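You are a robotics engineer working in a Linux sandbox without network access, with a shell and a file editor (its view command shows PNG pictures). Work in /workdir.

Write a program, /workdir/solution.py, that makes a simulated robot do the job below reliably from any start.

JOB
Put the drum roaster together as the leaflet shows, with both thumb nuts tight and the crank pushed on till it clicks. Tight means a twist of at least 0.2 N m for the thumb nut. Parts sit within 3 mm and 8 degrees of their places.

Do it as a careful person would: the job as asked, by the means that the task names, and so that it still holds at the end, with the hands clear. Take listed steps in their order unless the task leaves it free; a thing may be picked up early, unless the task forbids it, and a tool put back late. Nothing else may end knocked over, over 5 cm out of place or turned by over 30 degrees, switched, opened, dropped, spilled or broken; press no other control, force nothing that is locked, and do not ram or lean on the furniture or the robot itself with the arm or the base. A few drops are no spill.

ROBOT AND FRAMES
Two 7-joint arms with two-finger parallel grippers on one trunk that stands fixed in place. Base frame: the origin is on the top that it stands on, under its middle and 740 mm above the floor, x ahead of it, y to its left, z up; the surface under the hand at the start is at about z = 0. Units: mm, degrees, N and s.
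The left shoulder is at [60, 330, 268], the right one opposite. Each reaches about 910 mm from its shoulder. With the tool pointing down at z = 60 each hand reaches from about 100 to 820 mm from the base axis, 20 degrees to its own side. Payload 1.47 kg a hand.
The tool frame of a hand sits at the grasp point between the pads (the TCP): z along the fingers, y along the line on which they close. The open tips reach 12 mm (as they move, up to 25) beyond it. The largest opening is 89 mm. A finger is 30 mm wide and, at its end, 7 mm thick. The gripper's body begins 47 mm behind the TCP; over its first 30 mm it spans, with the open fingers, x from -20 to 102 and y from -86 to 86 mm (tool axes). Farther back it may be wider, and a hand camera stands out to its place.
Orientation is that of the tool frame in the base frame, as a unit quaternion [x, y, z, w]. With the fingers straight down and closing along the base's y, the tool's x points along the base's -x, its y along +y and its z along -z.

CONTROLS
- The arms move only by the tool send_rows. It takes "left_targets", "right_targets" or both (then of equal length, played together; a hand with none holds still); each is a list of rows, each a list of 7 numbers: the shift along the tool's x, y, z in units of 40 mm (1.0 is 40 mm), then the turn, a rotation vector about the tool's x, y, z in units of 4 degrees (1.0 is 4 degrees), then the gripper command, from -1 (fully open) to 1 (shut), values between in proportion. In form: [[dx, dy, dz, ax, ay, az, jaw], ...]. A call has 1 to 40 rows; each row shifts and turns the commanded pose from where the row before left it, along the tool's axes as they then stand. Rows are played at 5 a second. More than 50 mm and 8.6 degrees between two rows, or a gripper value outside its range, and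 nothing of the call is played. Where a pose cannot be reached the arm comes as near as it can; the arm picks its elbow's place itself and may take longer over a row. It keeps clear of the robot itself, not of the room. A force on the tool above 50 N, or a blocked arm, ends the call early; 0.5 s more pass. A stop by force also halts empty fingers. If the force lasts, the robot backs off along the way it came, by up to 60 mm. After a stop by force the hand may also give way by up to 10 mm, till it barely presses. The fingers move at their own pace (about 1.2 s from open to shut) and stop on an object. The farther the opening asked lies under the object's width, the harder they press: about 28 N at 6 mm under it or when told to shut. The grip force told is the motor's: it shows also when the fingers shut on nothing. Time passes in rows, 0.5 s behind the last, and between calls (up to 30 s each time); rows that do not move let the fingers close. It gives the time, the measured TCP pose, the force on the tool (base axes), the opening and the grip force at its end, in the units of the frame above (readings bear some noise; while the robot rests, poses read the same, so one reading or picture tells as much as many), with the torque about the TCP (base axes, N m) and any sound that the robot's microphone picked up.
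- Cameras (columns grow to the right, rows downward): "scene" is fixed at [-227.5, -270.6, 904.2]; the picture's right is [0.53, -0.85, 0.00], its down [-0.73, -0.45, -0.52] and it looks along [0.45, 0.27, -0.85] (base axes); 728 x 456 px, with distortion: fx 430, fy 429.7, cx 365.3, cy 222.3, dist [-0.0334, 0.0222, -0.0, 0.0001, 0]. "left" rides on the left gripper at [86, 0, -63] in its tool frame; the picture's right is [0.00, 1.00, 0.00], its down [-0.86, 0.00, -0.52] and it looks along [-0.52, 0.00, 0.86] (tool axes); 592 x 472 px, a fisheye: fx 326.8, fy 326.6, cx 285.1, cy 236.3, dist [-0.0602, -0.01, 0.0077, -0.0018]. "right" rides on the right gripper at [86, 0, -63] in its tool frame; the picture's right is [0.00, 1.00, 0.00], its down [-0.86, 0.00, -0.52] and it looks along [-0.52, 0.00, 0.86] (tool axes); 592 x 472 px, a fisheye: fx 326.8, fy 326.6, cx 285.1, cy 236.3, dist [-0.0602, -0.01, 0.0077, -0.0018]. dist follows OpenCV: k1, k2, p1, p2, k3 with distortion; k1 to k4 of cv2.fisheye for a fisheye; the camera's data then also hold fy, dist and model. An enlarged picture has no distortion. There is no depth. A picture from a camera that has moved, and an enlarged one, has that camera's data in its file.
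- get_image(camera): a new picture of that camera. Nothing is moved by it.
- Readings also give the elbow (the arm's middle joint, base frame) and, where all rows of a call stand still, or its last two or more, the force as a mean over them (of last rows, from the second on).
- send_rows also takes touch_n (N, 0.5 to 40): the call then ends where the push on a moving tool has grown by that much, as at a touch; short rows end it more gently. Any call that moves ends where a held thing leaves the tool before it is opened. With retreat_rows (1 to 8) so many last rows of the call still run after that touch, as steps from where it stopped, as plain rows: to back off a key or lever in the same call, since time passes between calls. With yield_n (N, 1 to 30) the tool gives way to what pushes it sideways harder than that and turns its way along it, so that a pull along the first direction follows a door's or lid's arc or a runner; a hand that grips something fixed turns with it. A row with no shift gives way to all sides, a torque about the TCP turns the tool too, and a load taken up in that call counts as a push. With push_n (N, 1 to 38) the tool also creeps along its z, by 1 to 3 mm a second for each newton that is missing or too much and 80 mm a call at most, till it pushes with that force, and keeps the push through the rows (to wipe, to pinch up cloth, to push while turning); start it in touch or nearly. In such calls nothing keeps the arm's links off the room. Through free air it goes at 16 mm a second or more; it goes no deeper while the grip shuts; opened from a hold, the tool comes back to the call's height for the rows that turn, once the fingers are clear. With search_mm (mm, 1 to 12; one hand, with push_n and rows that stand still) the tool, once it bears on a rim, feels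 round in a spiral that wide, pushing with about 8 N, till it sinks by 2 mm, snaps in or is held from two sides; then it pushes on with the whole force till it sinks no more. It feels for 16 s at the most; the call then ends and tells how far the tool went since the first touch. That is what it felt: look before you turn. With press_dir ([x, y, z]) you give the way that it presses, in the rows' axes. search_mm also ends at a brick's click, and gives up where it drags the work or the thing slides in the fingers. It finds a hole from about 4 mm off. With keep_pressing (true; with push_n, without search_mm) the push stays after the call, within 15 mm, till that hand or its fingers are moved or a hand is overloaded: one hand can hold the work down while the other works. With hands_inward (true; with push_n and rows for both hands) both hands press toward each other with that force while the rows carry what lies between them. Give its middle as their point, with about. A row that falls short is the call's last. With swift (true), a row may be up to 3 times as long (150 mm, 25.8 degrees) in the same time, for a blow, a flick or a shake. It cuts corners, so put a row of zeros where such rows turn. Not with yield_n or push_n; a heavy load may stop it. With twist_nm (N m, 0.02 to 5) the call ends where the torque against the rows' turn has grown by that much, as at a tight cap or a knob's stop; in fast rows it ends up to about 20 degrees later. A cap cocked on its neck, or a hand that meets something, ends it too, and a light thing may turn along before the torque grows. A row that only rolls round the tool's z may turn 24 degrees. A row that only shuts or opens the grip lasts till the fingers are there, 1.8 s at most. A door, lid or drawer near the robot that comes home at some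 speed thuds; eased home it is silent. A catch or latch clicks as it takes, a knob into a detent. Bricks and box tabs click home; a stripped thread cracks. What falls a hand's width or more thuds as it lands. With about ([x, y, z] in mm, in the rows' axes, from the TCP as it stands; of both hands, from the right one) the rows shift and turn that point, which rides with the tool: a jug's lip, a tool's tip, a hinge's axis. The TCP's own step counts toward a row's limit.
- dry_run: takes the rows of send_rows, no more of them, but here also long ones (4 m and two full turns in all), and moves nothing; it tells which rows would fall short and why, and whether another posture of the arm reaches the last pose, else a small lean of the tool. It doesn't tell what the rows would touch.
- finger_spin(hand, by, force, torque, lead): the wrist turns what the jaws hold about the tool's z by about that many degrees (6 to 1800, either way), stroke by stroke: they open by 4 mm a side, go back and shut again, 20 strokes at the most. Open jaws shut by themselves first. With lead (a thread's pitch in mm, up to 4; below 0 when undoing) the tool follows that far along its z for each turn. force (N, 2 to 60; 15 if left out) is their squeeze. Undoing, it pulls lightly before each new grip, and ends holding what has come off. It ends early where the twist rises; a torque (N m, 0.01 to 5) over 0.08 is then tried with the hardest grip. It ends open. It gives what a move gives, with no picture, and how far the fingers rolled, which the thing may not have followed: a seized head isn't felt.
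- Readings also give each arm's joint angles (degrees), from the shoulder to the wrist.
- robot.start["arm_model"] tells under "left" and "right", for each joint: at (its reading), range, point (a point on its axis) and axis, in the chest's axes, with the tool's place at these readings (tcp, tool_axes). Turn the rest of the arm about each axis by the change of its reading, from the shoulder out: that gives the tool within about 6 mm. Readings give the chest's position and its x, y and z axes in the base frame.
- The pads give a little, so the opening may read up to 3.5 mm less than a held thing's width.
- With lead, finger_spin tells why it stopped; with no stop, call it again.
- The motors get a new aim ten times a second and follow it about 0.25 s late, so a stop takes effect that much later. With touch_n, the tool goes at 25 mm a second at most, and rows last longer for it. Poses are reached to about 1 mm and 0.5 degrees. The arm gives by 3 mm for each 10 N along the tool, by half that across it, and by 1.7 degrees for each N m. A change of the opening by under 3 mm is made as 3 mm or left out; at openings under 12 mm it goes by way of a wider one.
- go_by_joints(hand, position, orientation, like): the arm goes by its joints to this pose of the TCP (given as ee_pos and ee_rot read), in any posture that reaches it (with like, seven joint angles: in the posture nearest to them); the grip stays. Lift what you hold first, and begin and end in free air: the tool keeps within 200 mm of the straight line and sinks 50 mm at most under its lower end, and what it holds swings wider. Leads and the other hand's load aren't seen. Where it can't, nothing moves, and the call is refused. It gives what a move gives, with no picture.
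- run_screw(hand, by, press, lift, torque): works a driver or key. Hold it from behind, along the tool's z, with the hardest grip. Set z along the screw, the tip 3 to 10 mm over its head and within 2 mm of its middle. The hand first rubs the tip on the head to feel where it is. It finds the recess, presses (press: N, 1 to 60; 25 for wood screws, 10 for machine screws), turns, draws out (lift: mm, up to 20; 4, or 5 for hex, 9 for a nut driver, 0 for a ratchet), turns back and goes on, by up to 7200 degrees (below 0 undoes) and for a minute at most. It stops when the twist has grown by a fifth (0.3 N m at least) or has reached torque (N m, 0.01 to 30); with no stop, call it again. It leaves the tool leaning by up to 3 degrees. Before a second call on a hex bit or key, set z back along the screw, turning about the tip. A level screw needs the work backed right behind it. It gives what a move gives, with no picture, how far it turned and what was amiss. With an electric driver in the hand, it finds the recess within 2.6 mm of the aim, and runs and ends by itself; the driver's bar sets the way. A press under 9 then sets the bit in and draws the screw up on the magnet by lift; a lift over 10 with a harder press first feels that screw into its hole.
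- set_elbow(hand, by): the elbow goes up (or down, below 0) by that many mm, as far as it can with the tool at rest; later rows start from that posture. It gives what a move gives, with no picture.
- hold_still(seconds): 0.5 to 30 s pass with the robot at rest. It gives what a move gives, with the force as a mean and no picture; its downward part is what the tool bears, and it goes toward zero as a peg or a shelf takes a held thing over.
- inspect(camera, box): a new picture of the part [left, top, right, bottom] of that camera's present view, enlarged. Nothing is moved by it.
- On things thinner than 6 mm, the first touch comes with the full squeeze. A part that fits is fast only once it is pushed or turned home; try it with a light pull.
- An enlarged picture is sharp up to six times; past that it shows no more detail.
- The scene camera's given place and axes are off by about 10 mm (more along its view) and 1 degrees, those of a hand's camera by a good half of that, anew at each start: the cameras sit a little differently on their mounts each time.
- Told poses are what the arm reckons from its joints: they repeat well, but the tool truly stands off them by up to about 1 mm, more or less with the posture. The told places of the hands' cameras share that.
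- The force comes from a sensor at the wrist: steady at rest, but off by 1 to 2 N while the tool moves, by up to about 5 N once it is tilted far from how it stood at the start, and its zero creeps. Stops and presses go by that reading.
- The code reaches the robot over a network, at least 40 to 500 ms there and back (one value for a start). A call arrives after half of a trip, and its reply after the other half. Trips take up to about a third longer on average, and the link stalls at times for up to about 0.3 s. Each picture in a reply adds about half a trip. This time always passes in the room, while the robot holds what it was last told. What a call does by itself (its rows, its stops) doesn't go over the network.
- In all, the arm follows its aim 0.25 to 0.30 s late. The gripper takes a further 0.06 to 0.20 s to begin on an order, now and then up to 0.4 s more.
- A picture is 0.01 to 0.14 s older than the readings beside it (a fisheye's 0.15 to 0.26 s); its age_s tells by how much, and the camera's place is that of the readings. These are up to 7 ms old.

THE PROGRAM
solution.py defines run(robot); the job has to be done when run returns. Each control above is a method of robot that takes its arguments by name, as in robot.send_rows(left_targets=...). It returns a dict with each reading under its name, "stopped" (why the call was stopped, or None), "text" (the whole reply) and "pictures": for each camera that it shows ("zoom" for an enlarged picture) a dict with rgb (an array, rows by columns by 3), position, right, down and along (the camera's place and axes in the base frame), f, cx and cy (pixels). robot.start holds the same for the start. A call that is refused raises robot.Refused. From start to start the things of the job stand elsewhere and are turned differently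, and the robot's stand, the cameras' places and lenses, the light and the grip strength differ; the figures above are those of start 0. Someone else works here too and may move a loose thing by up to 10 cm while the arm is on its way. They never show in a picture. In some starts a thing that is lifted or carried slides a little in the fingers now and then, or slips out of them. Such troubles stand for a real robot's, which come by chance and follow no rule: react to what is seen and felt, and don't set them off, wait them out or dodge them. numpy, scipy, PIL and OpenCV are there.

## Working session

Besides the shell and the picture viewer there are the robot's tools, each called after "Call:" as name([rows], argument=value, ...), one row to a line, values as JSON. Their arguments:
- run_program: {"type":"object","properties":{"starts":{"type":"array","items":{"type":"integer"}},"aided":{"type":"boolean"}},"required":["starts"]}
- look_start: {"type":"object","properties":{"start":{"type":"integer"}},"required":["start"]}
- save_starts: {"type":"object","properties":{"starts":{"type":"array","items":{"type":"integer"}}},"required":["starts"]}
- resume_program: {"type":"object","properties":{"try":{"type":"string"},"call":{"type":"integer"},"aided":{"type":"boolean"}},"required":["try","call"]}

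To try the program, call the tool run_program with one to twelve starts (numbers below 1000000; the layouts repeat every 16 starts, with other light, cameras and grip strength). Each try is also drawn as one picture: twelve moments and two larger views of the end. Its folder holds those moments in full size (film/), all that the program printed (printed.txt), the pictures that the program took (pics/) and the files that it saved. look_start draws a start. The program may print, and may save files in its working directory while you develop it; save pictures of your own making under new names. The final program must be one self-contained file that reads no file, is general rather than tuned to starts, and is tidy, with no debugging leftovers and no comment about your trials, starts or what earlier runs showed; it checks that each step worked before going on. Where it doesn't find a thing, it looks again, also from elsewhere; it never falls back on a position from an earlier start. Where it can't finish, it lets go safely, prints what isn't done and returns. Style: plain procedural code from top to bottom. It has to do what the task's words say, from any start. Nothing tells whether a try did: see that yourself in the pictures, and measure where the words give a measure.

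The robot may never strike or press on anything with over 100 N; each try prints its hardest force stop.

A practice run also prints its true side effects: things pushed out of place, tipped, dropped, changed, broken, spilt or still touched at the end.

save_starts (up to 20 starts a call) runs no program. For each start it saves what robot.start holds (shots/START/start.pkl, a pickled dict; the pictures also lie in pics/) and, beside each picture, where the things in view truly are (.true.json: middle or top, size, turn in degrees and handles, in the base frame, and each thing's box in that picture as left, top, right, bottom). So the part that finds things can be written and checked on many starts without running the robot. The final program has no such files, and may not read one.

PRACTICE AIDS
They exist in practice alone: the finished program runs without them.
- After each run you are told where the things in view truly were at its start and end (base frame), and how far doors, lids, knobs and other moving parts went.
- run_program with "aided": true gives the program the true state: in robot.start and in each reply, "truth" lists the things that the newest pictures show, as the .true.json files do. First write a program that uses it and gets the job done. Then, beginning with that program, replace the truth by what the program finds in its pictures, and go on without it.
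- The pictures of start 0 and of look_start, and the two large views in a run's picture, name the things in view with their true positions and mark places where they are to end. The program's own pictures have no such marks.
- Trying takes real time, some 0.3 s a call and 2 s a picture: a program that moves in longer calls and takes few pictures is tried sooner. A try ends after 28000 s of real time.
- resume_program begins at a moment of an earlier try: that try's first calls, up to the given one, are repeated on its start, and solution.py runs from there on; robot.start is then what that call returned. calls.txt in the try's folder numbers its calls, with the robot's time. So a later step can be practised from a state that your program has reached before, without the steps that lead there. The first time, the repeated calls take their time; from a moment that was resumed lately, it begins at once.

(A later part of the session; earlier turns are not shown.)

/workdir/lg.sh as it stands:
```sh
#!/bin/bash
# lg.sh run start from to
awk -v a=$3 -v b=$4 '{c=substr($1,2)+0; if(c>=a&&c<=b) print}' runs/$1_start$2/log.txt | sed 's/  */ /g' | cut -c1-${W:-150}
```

```bash
cd /workdir && grep -E "DROP|TRUTH chaff|Trouble|seat pan|examine|PLAN|40 ..push_n|Error|inspect" runs/040_start77/log.txt | sed -E 's/ +/ /g; s/array//g; s/.press_dir.*//' | cut -c1-110 | head -70
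```

```text
[64 71] PLAN pan right 50 8 False None
[83 101] DROP 3 -1 0
[86 107] TRUTH chaff pan [346.0, 19.0, 15.0] 85.0 0
[87 109] Trouble: test.
[102 133] on seat pan [-0.17 -0.01 -0.42 0.12 0.24 -0.26] 0.79
[111 149] Trouble: the fingers did not get to the pan.
[126 174] on seat pan [-0.24 -0.03 -0.64 0.11 0.2 -0.28] 0.78
[141 198] DROP -2.5 0 0
[143 206] Trouble: the right hand did not get through: out of reach.
[144 208] TRUTH chaff pan [347.0, 18.0, 46.0] -81.0 0
[145 212] TRUTH chaff pan [351.0, 21.0, 46.0] -52.0 1
[146 213] TRUTH chaff pan [315.0, 36.0, 85.0] -41.0 6
[146 213] Trouble: it found no way there; nothing moved.
[147 216] TRUTH chaff pan [293.0, -10.0, 109.0] -2.0 13
[147 216] Trouble: it found no way there; nothing moved.
[148 219] TRUTH chaff pan [293.0, -9.0, 253.0] -2.0 13
[148 219] Trouble: it found no way there; nothing moved.
[148 219] Trouble: it found no way there; nothing moved.
[148 219] Trouble: it found no way there; nothing moved.
[148 219] Trouble: no free way for the right hand.
[148 219] Trouble: it found no way there; nothing moved.
[148 219] Trouble: it found no way there; nothing moved.
[148 219] Trouble: it found no way there; nothing moved.
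[149 225] TRUTH chaff pan [385.0, 60.0, 243.0] -13.0 9
[150 227] TRUTH chaff pan [133.0, -65.0, 82.0] 85.0 1
[153 233] TRUTH chaff pan [133.0, -65.0, 15.0] 85.0 1
[154 235] TRUTH chaff pan [134.0, -65.0, 9.0] 85.0 0
[157 238] PLAN pan right 50 3 False None
[180 274] inspect pan [-0.86 0.62 -0.88 0.29 -0.06 -0.36] 0.78
[186 286] Trouble: the fingers did not get to the pan.
[201 311] on seat pan [-1.29 0.3 -0.54 0.13 0.12 -0.25] 0.81
[210 327] Trouble: the fingers did not get to the pan.
[225 351] on seat pan [-1.31 0.19 -0.68 0.17 0.22 -0.23] 0.81
[234 368] Trouble: the fingers did not get to the pan.
[249 394] on seat pan [-1.22 0.06 -0.8 0.2 0.25 -0.27] 0.81
[264 419] DROP 1 3 0
[266 426] Trouble: the right hand did not get through: out of reach.
[267 428] TRUTH chaff pan [345.0, 18.0, 49.0] 99.0 0
[267 428] Trouble: no free way for the right hand.
[268 433] TRUTH chaff pan [348.0, 5.0, 112.0] 151.0 5
[269 434] TRUTH chaff pan [331.0, 35.0, 94.0] 158.0 13
[270 435] TRUTH chaff pan [303.0, 7.0, 95.0] 164.0 31
[271 437] TRUTH chaff pan [299.0, 37.0, 291.0] -117.0 25
[272 439] TRUTH chaff pan [181.0, 30.0, 83.0] -95.0 0
[275 444] TRUTH chaff pan [181.0, 31.0, 15.0] -95.0 0
[276 447] TRUTH chaff pan [182.0, 30.0, 9.0] -95.0 0
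[279 450] PLAN pan right 50 14 False None
[303 487] inspect pan [-0.57 0.56 -0.59 0.36 -0.02 0.02] 0.78
[311 502] Trouble: the fingers did not get to the pan.
[327 531] on seat pan [-0.99 0.11 -0.58 0.09 0.16 0.14] 0.76
[338 550] Trouble: the fingers did not get to the pan.
[354 574] on seat pan [-1.01 0.34 -0.62 0.17 0.07 0.12] 0.78
[369 598] DROP -14 -9 12
[372 609] TRUTH chaff pan [339.0, 33.0, 22.0] -86.0 7
[373 610] Trouble: test.
[388 637] on seat pan [-4.24 -1.84 10.06 2.42 -1.17 2.25] 0.16
[388 637] askew on seat pan [-15. -9. 6. -6. 4. 9.] 346
[394 674] TRUTH chaff pan [338.0, 34.0, 22.0] -86.0 0
[395 682] . send l 40 {'push_n': 4, 
[409 706] on seat pan [ 0.23 0.11 -1.1 0.16 0.29 0.17] 0.78
[418 722] Trouble: the fingers did not get to the pan.
[433 753] on seat pan [ 0.53 0.13 -0.96 0.15 -0.06 0.12] 0.71
[444 772] Trouble: the fingers did not get to the pan.
[460 799] on seat pan [ 0.34 0.05 -0.33 0.07 -0. 0.17] 0.76
[475 824] DROP 4 22 -6
[477 832] Trouble: the right hand did not get through: out of reach.
[478 833] Trouble: no free way for the right hand.
[479 840] TRUTH chaff pan [351.0, 2.0, 109.0] 149.0 4
[479 840] Trouble: it found no way there; nothing moved.
[480 844] TRUTH chaff pan [440.0, 24.0, 180.0] -139.0 12
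```

```bash
cd /workdir && W=150 ./lg.sh 040 77 106 111; W=150 ./lg.sh 040 77 186 186;  W=150 ./lg.sh 040 77 311 311; W=150 ./lg.sh 039 78 263 263; echo; W=150 ./lg.sh 040 77 72 77
```

```text
[106 142] . go_b r 0 [346.3, 18.5, 270.0] F [0.2, 0.0, 0.2] T [0.03, 0.05, 0.0] w 59.5 [ 48 -5 2 116 0 69 55] [ 51 -5 0 116 0 69 55]
[107 144] . go_b r 0 [345.5, 18.9, 102.1] F [0.3, 0.2, 0.2] T [-0.01, 0.06, 0.0] w 59.5 [ 47 7 4 131 -1 42 56] [ 51 7 0 131 0 42 55]
[108 145] . send r 2 [345.6, 18.8, 102.1] F [0.4, 0.2, 0.2] T [-0.02, 0.08, 0.0] w 59.5 
[109 146] . send r 3 [345.6, 18.8, 103.0] F [0.3, 0.1, 0.1] T [-0.01, 0.05, -0.01] w 62.6 
[110 146] sight pan [-0.25 -0.22 -0.42 0.11 0.03 -0.38] 0.83
[111 149] . send r 11 {'touch_n': 6} [346.4, 17.8, 70.2] F [1.0, 1.2, 0.6] T [-0.09, 0.1, 0.03] w 62.3 stopped in row 9 (right hand): touch
[111 149] Trouble: the fingers did not get to the pan.
[111 149] SNAP
[186 286] . send r 11 {'touch_n': 6} [346.9, 19.3, 72.8] F [-0.1, -0.3, 0.6] T [0.05, 0.0, 0.0] w 61.6 stopped in row 9 (right hand): touch
[186 286] Trouble: the fingers did not get to the pan.
[186 286] SNAP
[311 502] . send r 6 {'touch_n': 6} [347.0, 18.9, 33.6] F [-0.1, -1.4, 0.8] T [0.16, 0.01, 0.02] w 61.6 stopped in row 6 (right hand): touch
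[311 502] Trouble: the fingers did not get to the pan.
[311 502] SNAP
[263 602] . send r 7 {'touch_n': 6} [319.7, 134.5, 41.0] F [-0.2, -0.7, -0.1] T [0.02, -0.01, 0.02] w 61.6 stopped in row 6 (right hand): touch
[263 602] Trouble: the fingers did not get to the pan.
[263 602] SNAP

[72 84] . send r 11 {'touch_n': 6} [151.6, 53.9, 50.7] F [0.2, 0.0, 0.2] T [0.0, 0.03, 0.0] w 61.9 
[73 84] sight pan [ 0.2 -0.27 0.12 -0.01 0.01 -0.13] 0.59
[74 86] . send r 6 {'touch_n': 6} [151.0, 54.1, 26.0] F [0.3, 0.0, 0.3] T [0.0, 0.04, 0.0] w 61.9 
[75 88] . send r 3 [151.1, 54.3, 26.2] F [0.1, -0.6, 2.0] T [-0.12, 0.05, -0.02] w 49.3 
[76 90] held chaff pan [-0.1 0. 17.5 0. ] [151. 54. 17.]
[76 90] . send r 5 [151.1, 54.0, 34.5] F [0.7, 0.3, -0.8] T [-0.04, 0.1, -0.01] w 49.3 
[77 92] . send r 7 [151.4, 54.8, 95.3] F [0.3, 0.0, -0.6] T [0.0, 0.05, -0.01] w 49.3 
```

```bash
cd /workdir && FINAL=1 ./build.sh && python lint.py; awk 'length>120' solution.py | wc -l; wc -l solution.py src/*.py; cat build.sh
```

```text
2033 lines
unused ['run'] dups set()
0
  2032 solution.py
   319 src/a_base.py
   181 src/b_vision.py
   238 src/c_detect.py
   362 src/d_arms.py
   180 src/e_survey.py
   455 src/f_handling.py
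   310 src/g_job.py
  4077 total
#!/bin/bash
# build.sh [extra file] ; FINAL=1 leaves out the dev wrapper
cd /workdir
python - "$@" <<'P'
import glob,sys,os
parts=[open(f).read().strip('\n') for f in sorted(glob.glob('src/[a-y]_*.py'))]+[open(f).read().strip('\n') for f in sys.argv[1:]]
s='\n\n\n'.join(parts)+'\n'
if os.environ.get('FINAL'): s='\n'.join(l for l in s.split('\n') if not l.endswith('# dev'))
else: s+=open('dev_wrap.py').read()+'RESUME = %r\n'%((os.environ['R'].split(':')[0],int(os.environ['R'].split(':')[1])) if os.environ.get('R') else None,)
open('solution.py','w').write(s); compile(s,'solution.py','exec'); print(len(s.split('\n')),'lines')
P
```

```bash
cd /workdir && ./build.sh && cat src/a_base.py src/b_vision.py
```

```text
2138 lines
"""Assemble the drum roaster.

The hand cameras are calibrated on the roaster's stand and the bench is surveyed. Then each part is
located closely, picked up, measured in the hand, lined up with its seat, lowered by touch and checked.
Lengths are in mm, angles in degrees, and poses are 4 x 4 matrices in the base frame.
"""
import functools
import itertools

import cv2
import numpy as np
from scipy.ndimage import distance_transform_edt, map_coordinates
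from scipy.optimize import least_squares
from scipy.spatial.distance import cdist
from scipy.spatial.transform import Rotation

HANDS = ("right", "left")
AXES = np.eye(3)
state = {}


class Trouble(Exception):
    """A step did not work out."""


def attempt(action, *arguments):
    """Carry out an action and tell whether it worked."""
    try:
        action(*arguments)
    except (Trouble, state["robot"].Refused) as trouble:
        print(f"Trouble: {trouble}.")
        return False
    return True


# ---------------------------------------------------------------- poses

def frame(at=(0, 0, 0), rx=0.0, ry=0.0, rz=0.0):
    """A pose at a point, turned about x, then y, then z."""
    pose = np.eye(4)
    pose[:3, 3] = at
    for axis, angle in zip(AXES, (rx, ry, rz)):
        if angle:
            pose[:3, :3] = cv2.Rodrigues(axis * np.radians(angle))[0] @ pose[:3, :3]
    return pose


def twist(vector):
    """A pose from a shift and a rotation vector."""
    pose = frame(vector[:3])
    pose[:3, :3] = cv2.Rodrigues(np.radians(np.asarray(vector[3:], float)))[0]
    return pose


def untwist(pose):
    return np.r_[pose[:3, 3], Rotation.from_matrix(pose[:3, :3]).as_rotvec(degrees=True)]


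def inverse(pose):
    return np.linalg.inv(pose)


def transform(pose, points):
    return np.asarray(points, float) @ pose[:3, :3].T + pose[:3, 3]


def shifted(pose, by):
    return frame(by) @ pose


def raised(pose, by):
    return shifted(pose, (0, 0, by))


def heading(pose):
    return np.degrees(np.arctan2(pose[1, 0], pose[0, 0]))


def gap(a, b):
    """Distance and angle between two poses."""
    difference = untwist(inverse(a) @ b)
    return np.linalg.norm(difference[:3]), np.linalg.norm(difference[3:])


def angle_between(a, b):
    return np.degrees(np.arccos(np.clip(a @ b, -1, 1)))


def span(limit, step):
    count = int(limit / step + 1e-6)
    return np.arange(-count, count + 1) * float(step)


# ---------------------------------------------------------------- shapes
# A shape holds points on its sharp edges with their directions, points on the axes of its round
# faces (for their outlines) and convex solids, each given by its bounding planes.

def shape(*pieces):
    return {key: np.concatenate([np.zeros((0, width))] + [piece[key] for piece in pieces if key in piece])
            for key, width in (("edges", 6), ("rounds", 9))} | {
        "solids": [solid for piece in pieces for solid in piece.get("solids", [])]}


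def line(a, b, spacing):
    a, b = np.array(a, float), np.array(b, float)
    length = np.linalg.norm(b - a)
    count = max(1, int(length / spacing))
    share = (np.arange(count)[:, None] + 0.5) / count
    return {"edges": np.c_[a + share * (b - a), np.tile((b - a) / length, (count, 1))]}


def rectangle(x0, x1, y0, y1, z, spacing):
    corners = [(x0, y0, z), (x1, y0, z), (x1, y1, z), (x0, y1, z)]
    return shape(*[line(corners[i - 1], corners[i], spacing) for i in range(4)])


def circle(centre, radius, spacing, axis=2):
    u, v = AXES[(axis + 1) % 3], AXES[(axis + 2) % 3]
    a = np.linspace(0, 2 * np.pi, max(8, int(2 * np.pi * radius / spacing)), endpoint=False)[:, None]
    return {"edges": np.c_[centre + radius * (np.cos(a) * u + np.sin(a) * v), np.cos(a) * v - np.sin(a) * u]}


def block(x0, x1, y0, y1, z0, z1):
    low, high = np.minimum([x0, y0, z0], [x1, y1, z1]), np.maximum([x0, y0, z0], [x1, y1, z1])
    return {"solids": [np.r_[np.c_[AXES, -high], np.c_[-AXES, low]]]}


def box(x0, x1, y0, y1, z0, z1, spacing):
    uprights = [line((x, y, z0), (x, y, z1), spacing) for x in (x0, x1) for y in (y0, y1)]
    return shape(rectangle(x0, x1, y0, y1, z0, spacing), rectangle(x0, x1, y0, y1, z1, spacing),
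                 block(x0, x1, y0, y1, z0, z1), *uprights)


def turned(origin, profile, spacing, axis=2, smooth=()):
    """A body of revolution from (height, radius) pairs; the pairs listed in smooth show no edge."""
    origin, along = np.array(origin, float), AXES[axis]
    a = np.arange(20)[:, None] * np.pi / 10
    around = np.cos(a) * AXES[(axis + 1) % 3] + np.sin(a) * AXES[(axis + 2) % 3]
    pieces = [circle(origin + t * along, r, spacing, axis) for i, (t, r) in enumerate(profile) if i not in smooth]
    for (t0, r0), (t1, r1) in zip(profile, profile[1:]):
        if t1 == t0:
            continue
        slope, count = (r1 - r0) / (t1 - t0), int((t1 - t0) / spacing)
        normals = around - slope * along
        sides = np.c_[normals, -normals @ (origin + t0 * along) - 0.988 * r0] / np.hypot(1, slope)
        ends = [np.r_[along, -origin[axis] - t1], np.r_[-along, origin[axis] + t0]]
        rounds = [np.r_[origin + (t0 + s * (t1 - t0)) * along, along, r0 + s * (r1 - r0), slope, side]
                  for s in (np.arange(count) + 0.5) / max(count, 1) for side in (-1, 1) if abs(slope) < 0.5]
        pieces.append({"solids": [np.r_[sides, ends]], "rounds": np.reshape(rounds, (-1, 9))})
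    return shape(*pieces)


def solids_at(form, pose):
    back = inverse(pose)
    return [solid @ back for solid in form["solids"]]


def solids_of(thing):
    return solids_at(SHAPES[thing["kind"]], thing["pose"])


def points_of(thing):
    return transform(thing["pose"], SHAPES[thing["kind"]]["edges"][:, :3])


def middle_of(thing):
    points = points_of(thing)
    return (points.min(0) + points.max(0)) / 2


def upward(thing):
    """The axis of a thing that points up."""
    up = thing["pose"][2, :3]
    return np.where(np.arange(3) == abs(up).argmax(), np.sign(up), 0)


def per_solid(solids, points):
    """The distance (a safe lower bound) of each point from each solid."""
    planes = np.concatenate(solids)
    starts = np.cumsum([0] + [len(solid) for solid in solids[:-1]])
    return np.maximum.reduceat(planes[:, :3] @ points.T + planes[:, 3:], starts)


def distances(solids, points):
    return per_solid(solids, points).min(0) if solids else np.full(len(points), 1e3)


def hidden(solids, points, eye):
    """Which points the solids hide from the eye."""
    covered = np.zeros(len(points), bool)
    for planes in solids:
        a = points @ planes[:, :3].T + planes[:, 3] + 0.15
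        b = planes[:, :3] @ eye + planes[:, 3] + 0.15
        t = a / np.where(a == b, 1e-9, a - b)
        enter = np.where((a > 0) & (b <= 0), t, 0).max(1)
        leave = np.where((a <= 0) & (b > 0), t, 1).min(1)
        covered |= (enter < leave) & ~((a > 0) & (b > 0)).any(1)
    return covered


# ---------------------------------------------------------------- the roaster
# The stand's x runs along the drum toward the crank, its y toward the back, its z up from its plate.

PLATE, POST_TOP, STUD_TOP, POST_X, PIN_Y, DRUM_REST = 6.0, 118.5, 146.6, 85.0, 18.0, 52.0


def rail(x0, x1, y0, y1, top):
    return shape(box(x0, x1, y0, y1, 0, top - 1.5, 7), rectangle(x0 + 1.5, x1 - 1.5, y0 + 1.5, y1 - 1.5, top, 7))


def stand_shape():
    pieces = [rectangle(-108.5, 108.5, -58.5, 70.3, 0, 7), block(-108.5, 108.5, -58.5, 70.3, -PLATE, 0),
              rectangle(-35, 35, -56, -39.9, 0.2, 3), rail(-30, 30, 30, 36, 6.7), rail(-30, 30, -36, -30, 6.7)]
    for side in (-1, 1):
        x = side * POST_X
        pieces += [circle((side * 100.9, y, 0.6), 2.65, 1.5) for y in (-50, 61.9)]
        pieces += [rail(side * 39 - 11, side * 39 + 11, y, y + 7, 15.7) for y in (46, 57)]
        pieces += [rail(side * 59 - 3, side * 59 + 3, -20, 20, 6.7),
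                   box(x - 6.8, x + 6.8, -27.8, 27.8, 0, 114, 7),
                   box(x - 6.8, x + 6.8, -27.8, -5.5, 114, POST_TOP, 2.5),
                   box(x - 6.8, x + 6.8, 5.5, 27.8, 114, POST_TOP, 2.5),
                   turned((x, -PIN_Y, 0), [(POST_TOP, 3), (126.1, 3), (128.6, 1.8)], 1.2, smooth=[1]),
                   turned((x, PIN_Y, 0), [(POST_TOP, 3), (133, 3), (145.1, 3), (STUD_TOP, 2)], 1.2, smooth=[2])]
    return shape(*pieces)


def cap_shape():
    half = [(26.75, 13.85), (26.75, 0.15), (5.6, 0.15), (5.6, 5.5)]
    corners = half + [(-y, z) for y, z in half[::-1]]
    pieces = [line((-7.8, *corner), (7.8, *corner), 2) for corner in corners]
    pieces += [line((x, *corners[i - 1]), (x, *corners[i]), 2) for x in (-7.8, 7.8) for i in range(8)]
    pieces += [circle((0, y, z), 3.8, 1.2) for y in (-PIN_Y, PIN_Y) for z in (0, 14)]
    return shape(*pieces, block(-7.8, 7.8, -26.75, 26.75, 5.5, 13.85),
                 *[block(-7.8, 7.8, side * 5.6, side * 26.75, 0.15, 13.85) for side in (-1, 1)])


SPLINE = turned((0, 0, 0), [(101.2, 4), (114.5, 4), (117, 2.8)], 1.5, axis=0, smooth=[0, 1])
HUB = shape(turned((0, 0, 0), [(0, 11), (18, 11), (21, 10)], 2, axis=0, smooth=[1]), circle((0, 0, 0), 4, 2, axis=0))
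SHAPES = {
    "stand": stand_shape(),
    "pan": shape(box(-54.7, 54.7, -28.7, 28.7, 0, 17.6, 2.5) | block(-54.7, 54.7, -28.7, 28.7, 0, 3),
                 *[block(s * 52.4, s * 54.7, -28.7, 28.7, 0, 17.6) for s in (-1, 1)],
                 *[block(-52.4, 52.4, s * 26.6, s * 28.7, 0, 17.6) for s in (-1, 1)],
                 rectangle(-52.6, 52.6, -26.6, 26.6, 17.6, 2.5),
                 circle((0, 0, 9), 22.9, 2), circle((0, 0, 9), 25.5, 2)),
    "burner": shape(turned((0, 0, 0), [(0, 21), (29.2, 21), (32.2, 18), (32.2, 12), (39.5, 12), (40.8, 10.85)], 2.5),
                    circle((0, 0, 41), 7.9, 2.5)),
    "ring": shape(turned((0, 0, 0), [(0, 17.4), (18, 17.4)], 2),
                  circle((0, 0, 18), 14.45, 2), circle((0, 0, 0), 12.55, 2)),
    "screen": shape(rectangle(-61.6, 61.6, 10.4, 13, 94.7, 2), box(-61.6, 61.6, 10.4, 13, 0, 94.7, 9),
                    *[rectangle(s * 59.3, s * 61.6, -12.6, 10.4, 94.7, 2) for s in (-1, 1)],
                    *[box(s * 59.3, s * 61.6, -12.6, 10.4, 0, 94.7, 9) for s in (-1, 1)]),
    "drum": shape(turned((0, 0, 0), [(-50, 43), (-48, 45), (48, 45), (50, 43)], 5, axis=0),
                  *[circle((x, 0, 0), 45, 5, axis=0) for x in (-40, 40)],
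                  turned((0, 0, 0), [(-99.4, 5), (-76.5, 5), (-76.5, 11), (-50, 11)], 2, axis=0),
                  turned((0, 0, 0), [(50, 11), (76.5, 11), (76.5, 5), (101.2, 5)], 2, axis=0), SPLINE),
    "spline": SPLINE,
    "cap": cap_shape(),
    "nut": shape(turned((0, 0, 0), [(0, 7), (4, 7), (4, 12), (14, 12)], 1.5, smooth=[1]),
                 circle((0, 0, 14), 3.35, 1), circle((0, 0, 0), 4.1, 1)),
    "hub": HUB,
    "crank": shape(HUB, box(1.45, 6.05, 9, 61.55, -5.9, 5.9, 2.5),
                   turned((0, 54, 0), [(7, 7), (14, 10), (45, 11), (56, 9), (59, 5)], 2.5, axis=0, smooth=[1, 2, 4])),
    "drum rest": box(-40, 40, -32, 32, 0, 12, 10),
    "leaflet": shape({"solids": [np.r_[block(-220, 220, 0, 203, -9, 276)["solids"][0], [[0, -0.892, 0.452, -8]]]]}),
}


# ---------------------------------------------------------------- the hand

WIDE_OPEN = 89


def tip_depth(opening):
    """How far the fingertips reach beyond the TCP."""
    return np.interp(opening, [0, 16, 30, 45, 60, 70, 89], [24.8, 25.3, 24.9, 23.5, 21.2, 18.9, 12.3])


def finger_boxes(opening):
    tip, inner = tip_depth(opening), opening / 2
    return [(x0, x1, side * y0, side * y1, z0, z1) for side in (-1, 1) for x0, x1, y0, y1, z0, z1 in (
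        (-15.3, 15.3, inner, inner + 7, tip - 42, tip),
        (-8.5, 8.5, inner + 7, inner + 13, tip - 42, tip - 10),
        (-14, 14, inner + 2, inner + 19, -47, tip - 39),
        (-9, 9, inner + 19, inner + 35, -65, tip - 47),
        (-9, 9, inner + 35, 53 + 0.39 * opening, -68 - 0.2 * opening, tip - 57))]


BODY_BOXES = [(-21, 29, -52, 52, -80, -45), (-38, 38, -52, 52, -185, -80), (-56, -38, -20, 20, -116, -79),
              (38, 78, -7, 7, -125, -82), (75, 110, -16, 16, -95, -47)]


TRUNK = shape(turned((0, 0, 0), [(0, 48), (45, 48), (45, 38), (90, 38), (90, 22), (650, 22), (650, 40), (900, 40)], 50),
              block(-125, 80, -27, 27, 85, 112),
              *[turned((60, y, 0), [(0, 65), (12, 65)], 50) for y in (-330, 330)],
              *[block(-60, 20, y - 35, y + 35, 0, 60) for y in (-330, 330)])


@functools.cache
def hand_shape(opening):
    """The hand's solids, and points all over its surface, in the tool frame."""
    boxes, skin = finger_boxes(opening) + BODY_BOXES, []
    for x0, x1, y0, y1, z0, z1 in boxes:
        spacing = 10 if z1 > -40 else 20
        ticks = [np.linspace(a, b, 2 + int(abs(b - a) / spacing)) for a, b in ((x0, x1), (y0, y1), (z0, z1))]
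        grid = np.stack(np.meshgrid(*ticks, indexing="ij"), -1)
        outer = np.ones(grid.shape[:3], bool)
        outer[1:-1, 1:-1, 1:-1] = False
        skin.append(grid[outer])
    return shape(*[block(*limits) for limits in boxes]) | {"skin": np.concatenate(skin)}


def finger_solids(tool, opening):
    """The fingers, a little enlarged, as things that block the view."""
    boxes = [block(x0 - 1.5, x1 + 1.5, min(y0, y1) - 1.5, max(y0, y1) + 1.5, z0, z1 + 1.5)
             for x0, x1, y0, y1, z0, z1 in finger_boxes(opening)]
    return solids_at(shape(*boxes, block(*BODY_BOXES[0])), tool)


# ---------------------------------------------------------------- cameras

def make_view(picture, hand):
    """A picture with the told pose of its camera and the state of the hand."""
    told = frame(picture["position"])
    told[:3, :3] = Rotation.from_matrix(np.array([picture["right"], picture["down"], picture["along"]]).T).as_matrix()
    return dict(picture, hand=hand, told=told, tool=tool_pose(hand), opening=opening_of(hand))


def camera_pose(view):
    return view["told"] @ state["mount"][view["hand"]]


def project(view, points):
    camera = camera_pose(view)
    local = (points - camera[:3, 3]) @ camera[:3, :3]
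    if view.get("model") != "fisheye":
        return local[..., :2] / np.maximum(local[..., 2:], 1e-3) * view["f"] + [view["cx"], view["cy"]]
    radius = np.linalg.norm(local[..., :2], axis=-1) + 1e-9
    angle = np.minimum(np.arctan2(radius, local[..., 2]), 1.4)
    bent = angle * np.polyval([*view["dist"][::-1], 1], angle ** 2)
    return local[..., :2] * (bent / radius)[..., None] * [view["f"], view["fy"]] + [view["cx"], view["cy"]]


def in_picture(view, pixels):
    height, width = view["rgb"].shape[:2]
    inside = ((pixels > 4) & (pixels < [width - 5, height - 5])).all(-1)
    if view.get("model") == "fisheye":
        inside &= np.linalg.norm(pixels - [view["cx"], view["cy"]], axis=-1) < 0.92 * view["f"]
    return inside


def sample(image, pixels):
    pixels = np.clip(pixels, -10, 2000).astype(np.float32)
    return cv2.remap(image, pixels[..., 0], pixels[..., 1], cv2.INTER_LINEAR, borderMode=cv2.BORDER_REPLICATE)


def unobstructed(view):
    """Per pixel, whether the camera sees past its own hand."""
    if "free" not in view:
        view["free"] = np.ones(view["rgb"].shape[:2], np.uint8)
        for limits in finger_boxes(view["opening"]) + BODY_BOXES[:1]:
            points = transform(view["tool"], box(*limits, 8)["edges"][:, :3])
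            cv2.fillConvexPoly(view["free"], cv2.convexHull(project(view, points).astype(np.int32)), 0)
        view["free"] = cv2.erode(view["free"], np.ones((21, 21)))
    return view["free"]


def wide_view(hand):
    return make_view(state["robot"].get_image(camera=hand)["pictures"][hand], hand)


def close_view(hand, points, margin=10):
    """An enlarged picture of the given points, with a margin in mm."""
    lens = state["lens"][hand]
    now = dict(lens, told=tool_pose(hand) @ inverse(lens["tool"]) @ lens["told"])
    pixels = project(now, np.asarray(points, float))
    pad = margin * lens["f"] / np.linalg.norm(np.mean(points, 0) - now["told"][:3, 3])
    limit = np.array(lens["rgb"].shape[1::-1]) - 1
    low = np.clip(pixels.min(0) - pad, 0, limit - 60)
    high = np.clip(pixels.max(0) + pad, low + 60, limit)
    reply = state["robot"].inspect(camera=hand, box=[int(v) for v in (*low, *high)])
    return make_view(reply["pictures"]["zoom"], hand)


# ---------------------------------------------------------------- fitting shapes to pictures

def tones(view):
    if "tones" not in view:
        view["tones"] = cv2.GaussianBlur(np.sqrt(view["rgb"].astype(np.float32) + 8) * 20, (0, 0), 0.8)
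    return view["tones"]


def outline(form, pose, view, blockers=()):
    """The points of a shape's edges that a view shows, their edge normals in it, and its pixels per mm."""
    eye = camera_pose(view)[:3, 3]
    local_eye = transform(inverse(pose), eye)
    centre, axis, (radius, slope, side) = form["rounds"][:, :3], form["rounds"][:, 3:6], form["rounds"][:, 6:].T
    height = ((local_eye - centre) * axis).sum(1)
    toward = local_eye - centre - height[:, None] * axis
    reach = np.linalg.norm(toward, axis=1) + 1e-9
    cosine = np.clip((radius + slope * height) / reach, -1, 1)
    outward = (cosine[:, None] * toward + (side * np.sqrt(1 - cosine ** 2))[:, None] * np.cross(axis, toward))
    outward /= reach[:, None]
    points = np.r_[form["edges"][:, :3], centre + radius[:, None] * outward]
    tangents = np.r_[form["edges"][:, 3:], axis + slope[:, None] * outward]
    world = transform(pose, points)
    pixels = project(view, world)
    along = project(view, transform(pose, points + 0.1 * tangents)) - pixels
    length = np.linalg.norm(along, axis=1)
    scale = view["f"] / np.linalg.norm(world - eye, axis=1)
    keep = np.flatnonzero(in_picture(view, pixels) & (length > 0.02 * scale))
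    keep = keep[~hidden(form["solids"], points[keep], local_eye)]
    keep = keep[~hidden(finger_solids(view["tool"], view["opening"]) + list(blockers), world[keep], eye)]
    return points[keep], (along[keep] / length[keep, None]) @ [[0, 1], [-1, 0]], scale[keep]


def edges_across(view, pixels, normals, reach):
    """Offsets (pixels) and strengths (0 to 1) of the picture's edges along each normal."""
    steps = np.arange(-reach - 3, reach + 4, dtype=float)
    paths = pixels[:, None] + steps[None, :, None] * normals[:, None]
    sideways = (normals @ [[0, 1], [-1, 0]])[:, None]
    profile = sum(sample(tones(view), paths + k * sideways) for k in (-2, 0, 2)) / 3
    slope = np.linalg.norm(profile[:, 2:] - profile[:, :-2], axis=2) / 2
    before, peak, after = slope[:, :-2], slope[:, 1:-1], slope[:, 2:]
    is_edge = (peak >= before) & (peak > after) & (peak > 2) & (peak > 0.15 * peak.max(1, keepdims=True))
    offsets = steps[2:-2] + 0.5 * (before - after) / np.minimum(before - 2 * peak + after, -1e-6)
    return np.where(is_edge, offsets, 1e3), np.where(is_edge, np.minimum(peak / 12, 1), 0)


def fit(kind, pose, views, freedom, reaches=(3, 1.5, 0.8, 0.5), blockers=(), pivot=None):
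    """Refine a pose so that the shape's edges meet those in the views.

    freedom holds the expected errors along and about the axes of the pivot (the pose itself if left out).
    Returns the pose and the share of the edge points that found an edge.
    """
    pivot = pose if pivot is None else pivot
    relative, prior, change = inverse(pivot) @ pose, np.asarray(freedom, float) ** -2, np.zeros(6)
    for reach in reaches:
        slopes, offsets, strengths, pixel_sizes = [], [], [], []
        poses = [pivot @ twist(change + nudge) @ relative for nudge in np.r_[np.zeros((1, 6)), 0.01 * np.eye(6)]]
        for view in views:
            points, normals, scale = outline(SHAPES[kind], poses[0], view, blockers)
            if len(points) < 5:
                continue
            pixels = np.array([project(view, transform(p, points)) for p in poses])
            slopes.append(((pixels[1:] - pixels[0]) * normals).sum(2).T / 0.01 / scale[:, None])
            offset, strength = edges_across(view, pixels[0], normals, int(max(2, reach * scale.mean())) + 1)
            offsets.append(offset / scale[:, None])
            strengths.append(strength)
            pixel_sizes.append(1 / scale)
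        if sum(len(s) for s in slopes) < 15:
            return pose, 0.0
        width = max(o.shape[1] for o in offsets)
        offsets, strengths = [np.concatenate([np.pad(a, ((0, 0), (0, width - a.shape[1]))) for a in arrays])
                              for arrays in (offsets, strengths)]
        slopes, pixel_sizes = np.concatenate(slopes), np.concatenate(pixel_sizes)
        rows, move = np.arange(len(slopes)), np.zeros(6)
        for tolerance in np.geomspace(reach, reach / 3, 7):
            spread = np.hypot(tolerance, 0.6 * pixel_sizes)
            weights = strengths * np.exp(-0.5 * ((offsets - (slopes @ move)[:, None]) / spread[:, None]) ** 2)
            best = weights.argmax(1)
            weight = weights[rows, best]
            weighted = slopes.T * (0.2 * weight / spread ** 2)
            move = np.linalg.solve(weighted @ slopes + np.diag(prior), weighted @ offsets[rows, best] - prior * change)
        change += move
    return pivot @ twist(change) @ relative, float(weight.mean())


def edge_field(view, blur):
    """Per pixel, how clearly an edge runs there and which way (as the doubled angle)."""
    smooth = cv2.GaussianBlur(tones(view), (0, 0), max(0.5, blur / 3))
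    gx, gy = (cv2.Sobel(smooth, cv2.CV_32F, dx, 1 - dx) / 8 for dx in (1, 0))
    xx, yy, xy = (np.einsum("ijk,ijk->ij", a, b) for a, b in ((gx, gx), (gy, gy), (gx, gy)))
    return cv2.GaussianBlur(np.dstack([xx - yy, 2 * xy]) / (xx + yy + 16)[..., None], (0, 0), max(blur, 0.7))


def match(kind, pose, views, shifts, turns, blockers=(), pivot=None):
    """The best of a grid of shifts along the pivot's axes and turns about its z."""
    pivot = pose if pivot is None else pivot
    grid = np.array(list(itertools.product(*shifts)), float) @ pivot[:3, :3].T
    step = max(ticks[1] - ticks[0] for ticks in shifts[:2] if len(ticks) > 1)
    fields = [edge_field(view, 0.4 * step * view["f"] / gap(camera_pose(view), pose)[0]) for view in views]
    best = (-np.inf, pose)
    for turn in turns:
        turned_pose = pivot @ frame(rz=turn) @ inverse(pivot) @ pose
        total = np.zeros(len(grid))
        for view, edges in zip(views, fields):
            points, normals, _ = outline(SHAPES[kind], turned_pose, view, blockers)
            if len(points) < 5:
                continue
            few = np.linspace(0, len(points) - 1, min(len(points), 250)).astype(int)
            pixels = project(view, transform(turned_pose, points[few]) + grid[:, None])
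            field = sample(edges, pixels) * in_picture(view, pixels)[..., None]
            nx, ny = normals[few].T
            total += (field * np.c_[nx * nx - ny * ny, 2 * nx * ny]).sum(2).mean(1) * len(points)
        if total.max() > best[0]:
            best = (total.max(), shifted(turned_pose, grid[total.argmax()]))
    return best[1]
```

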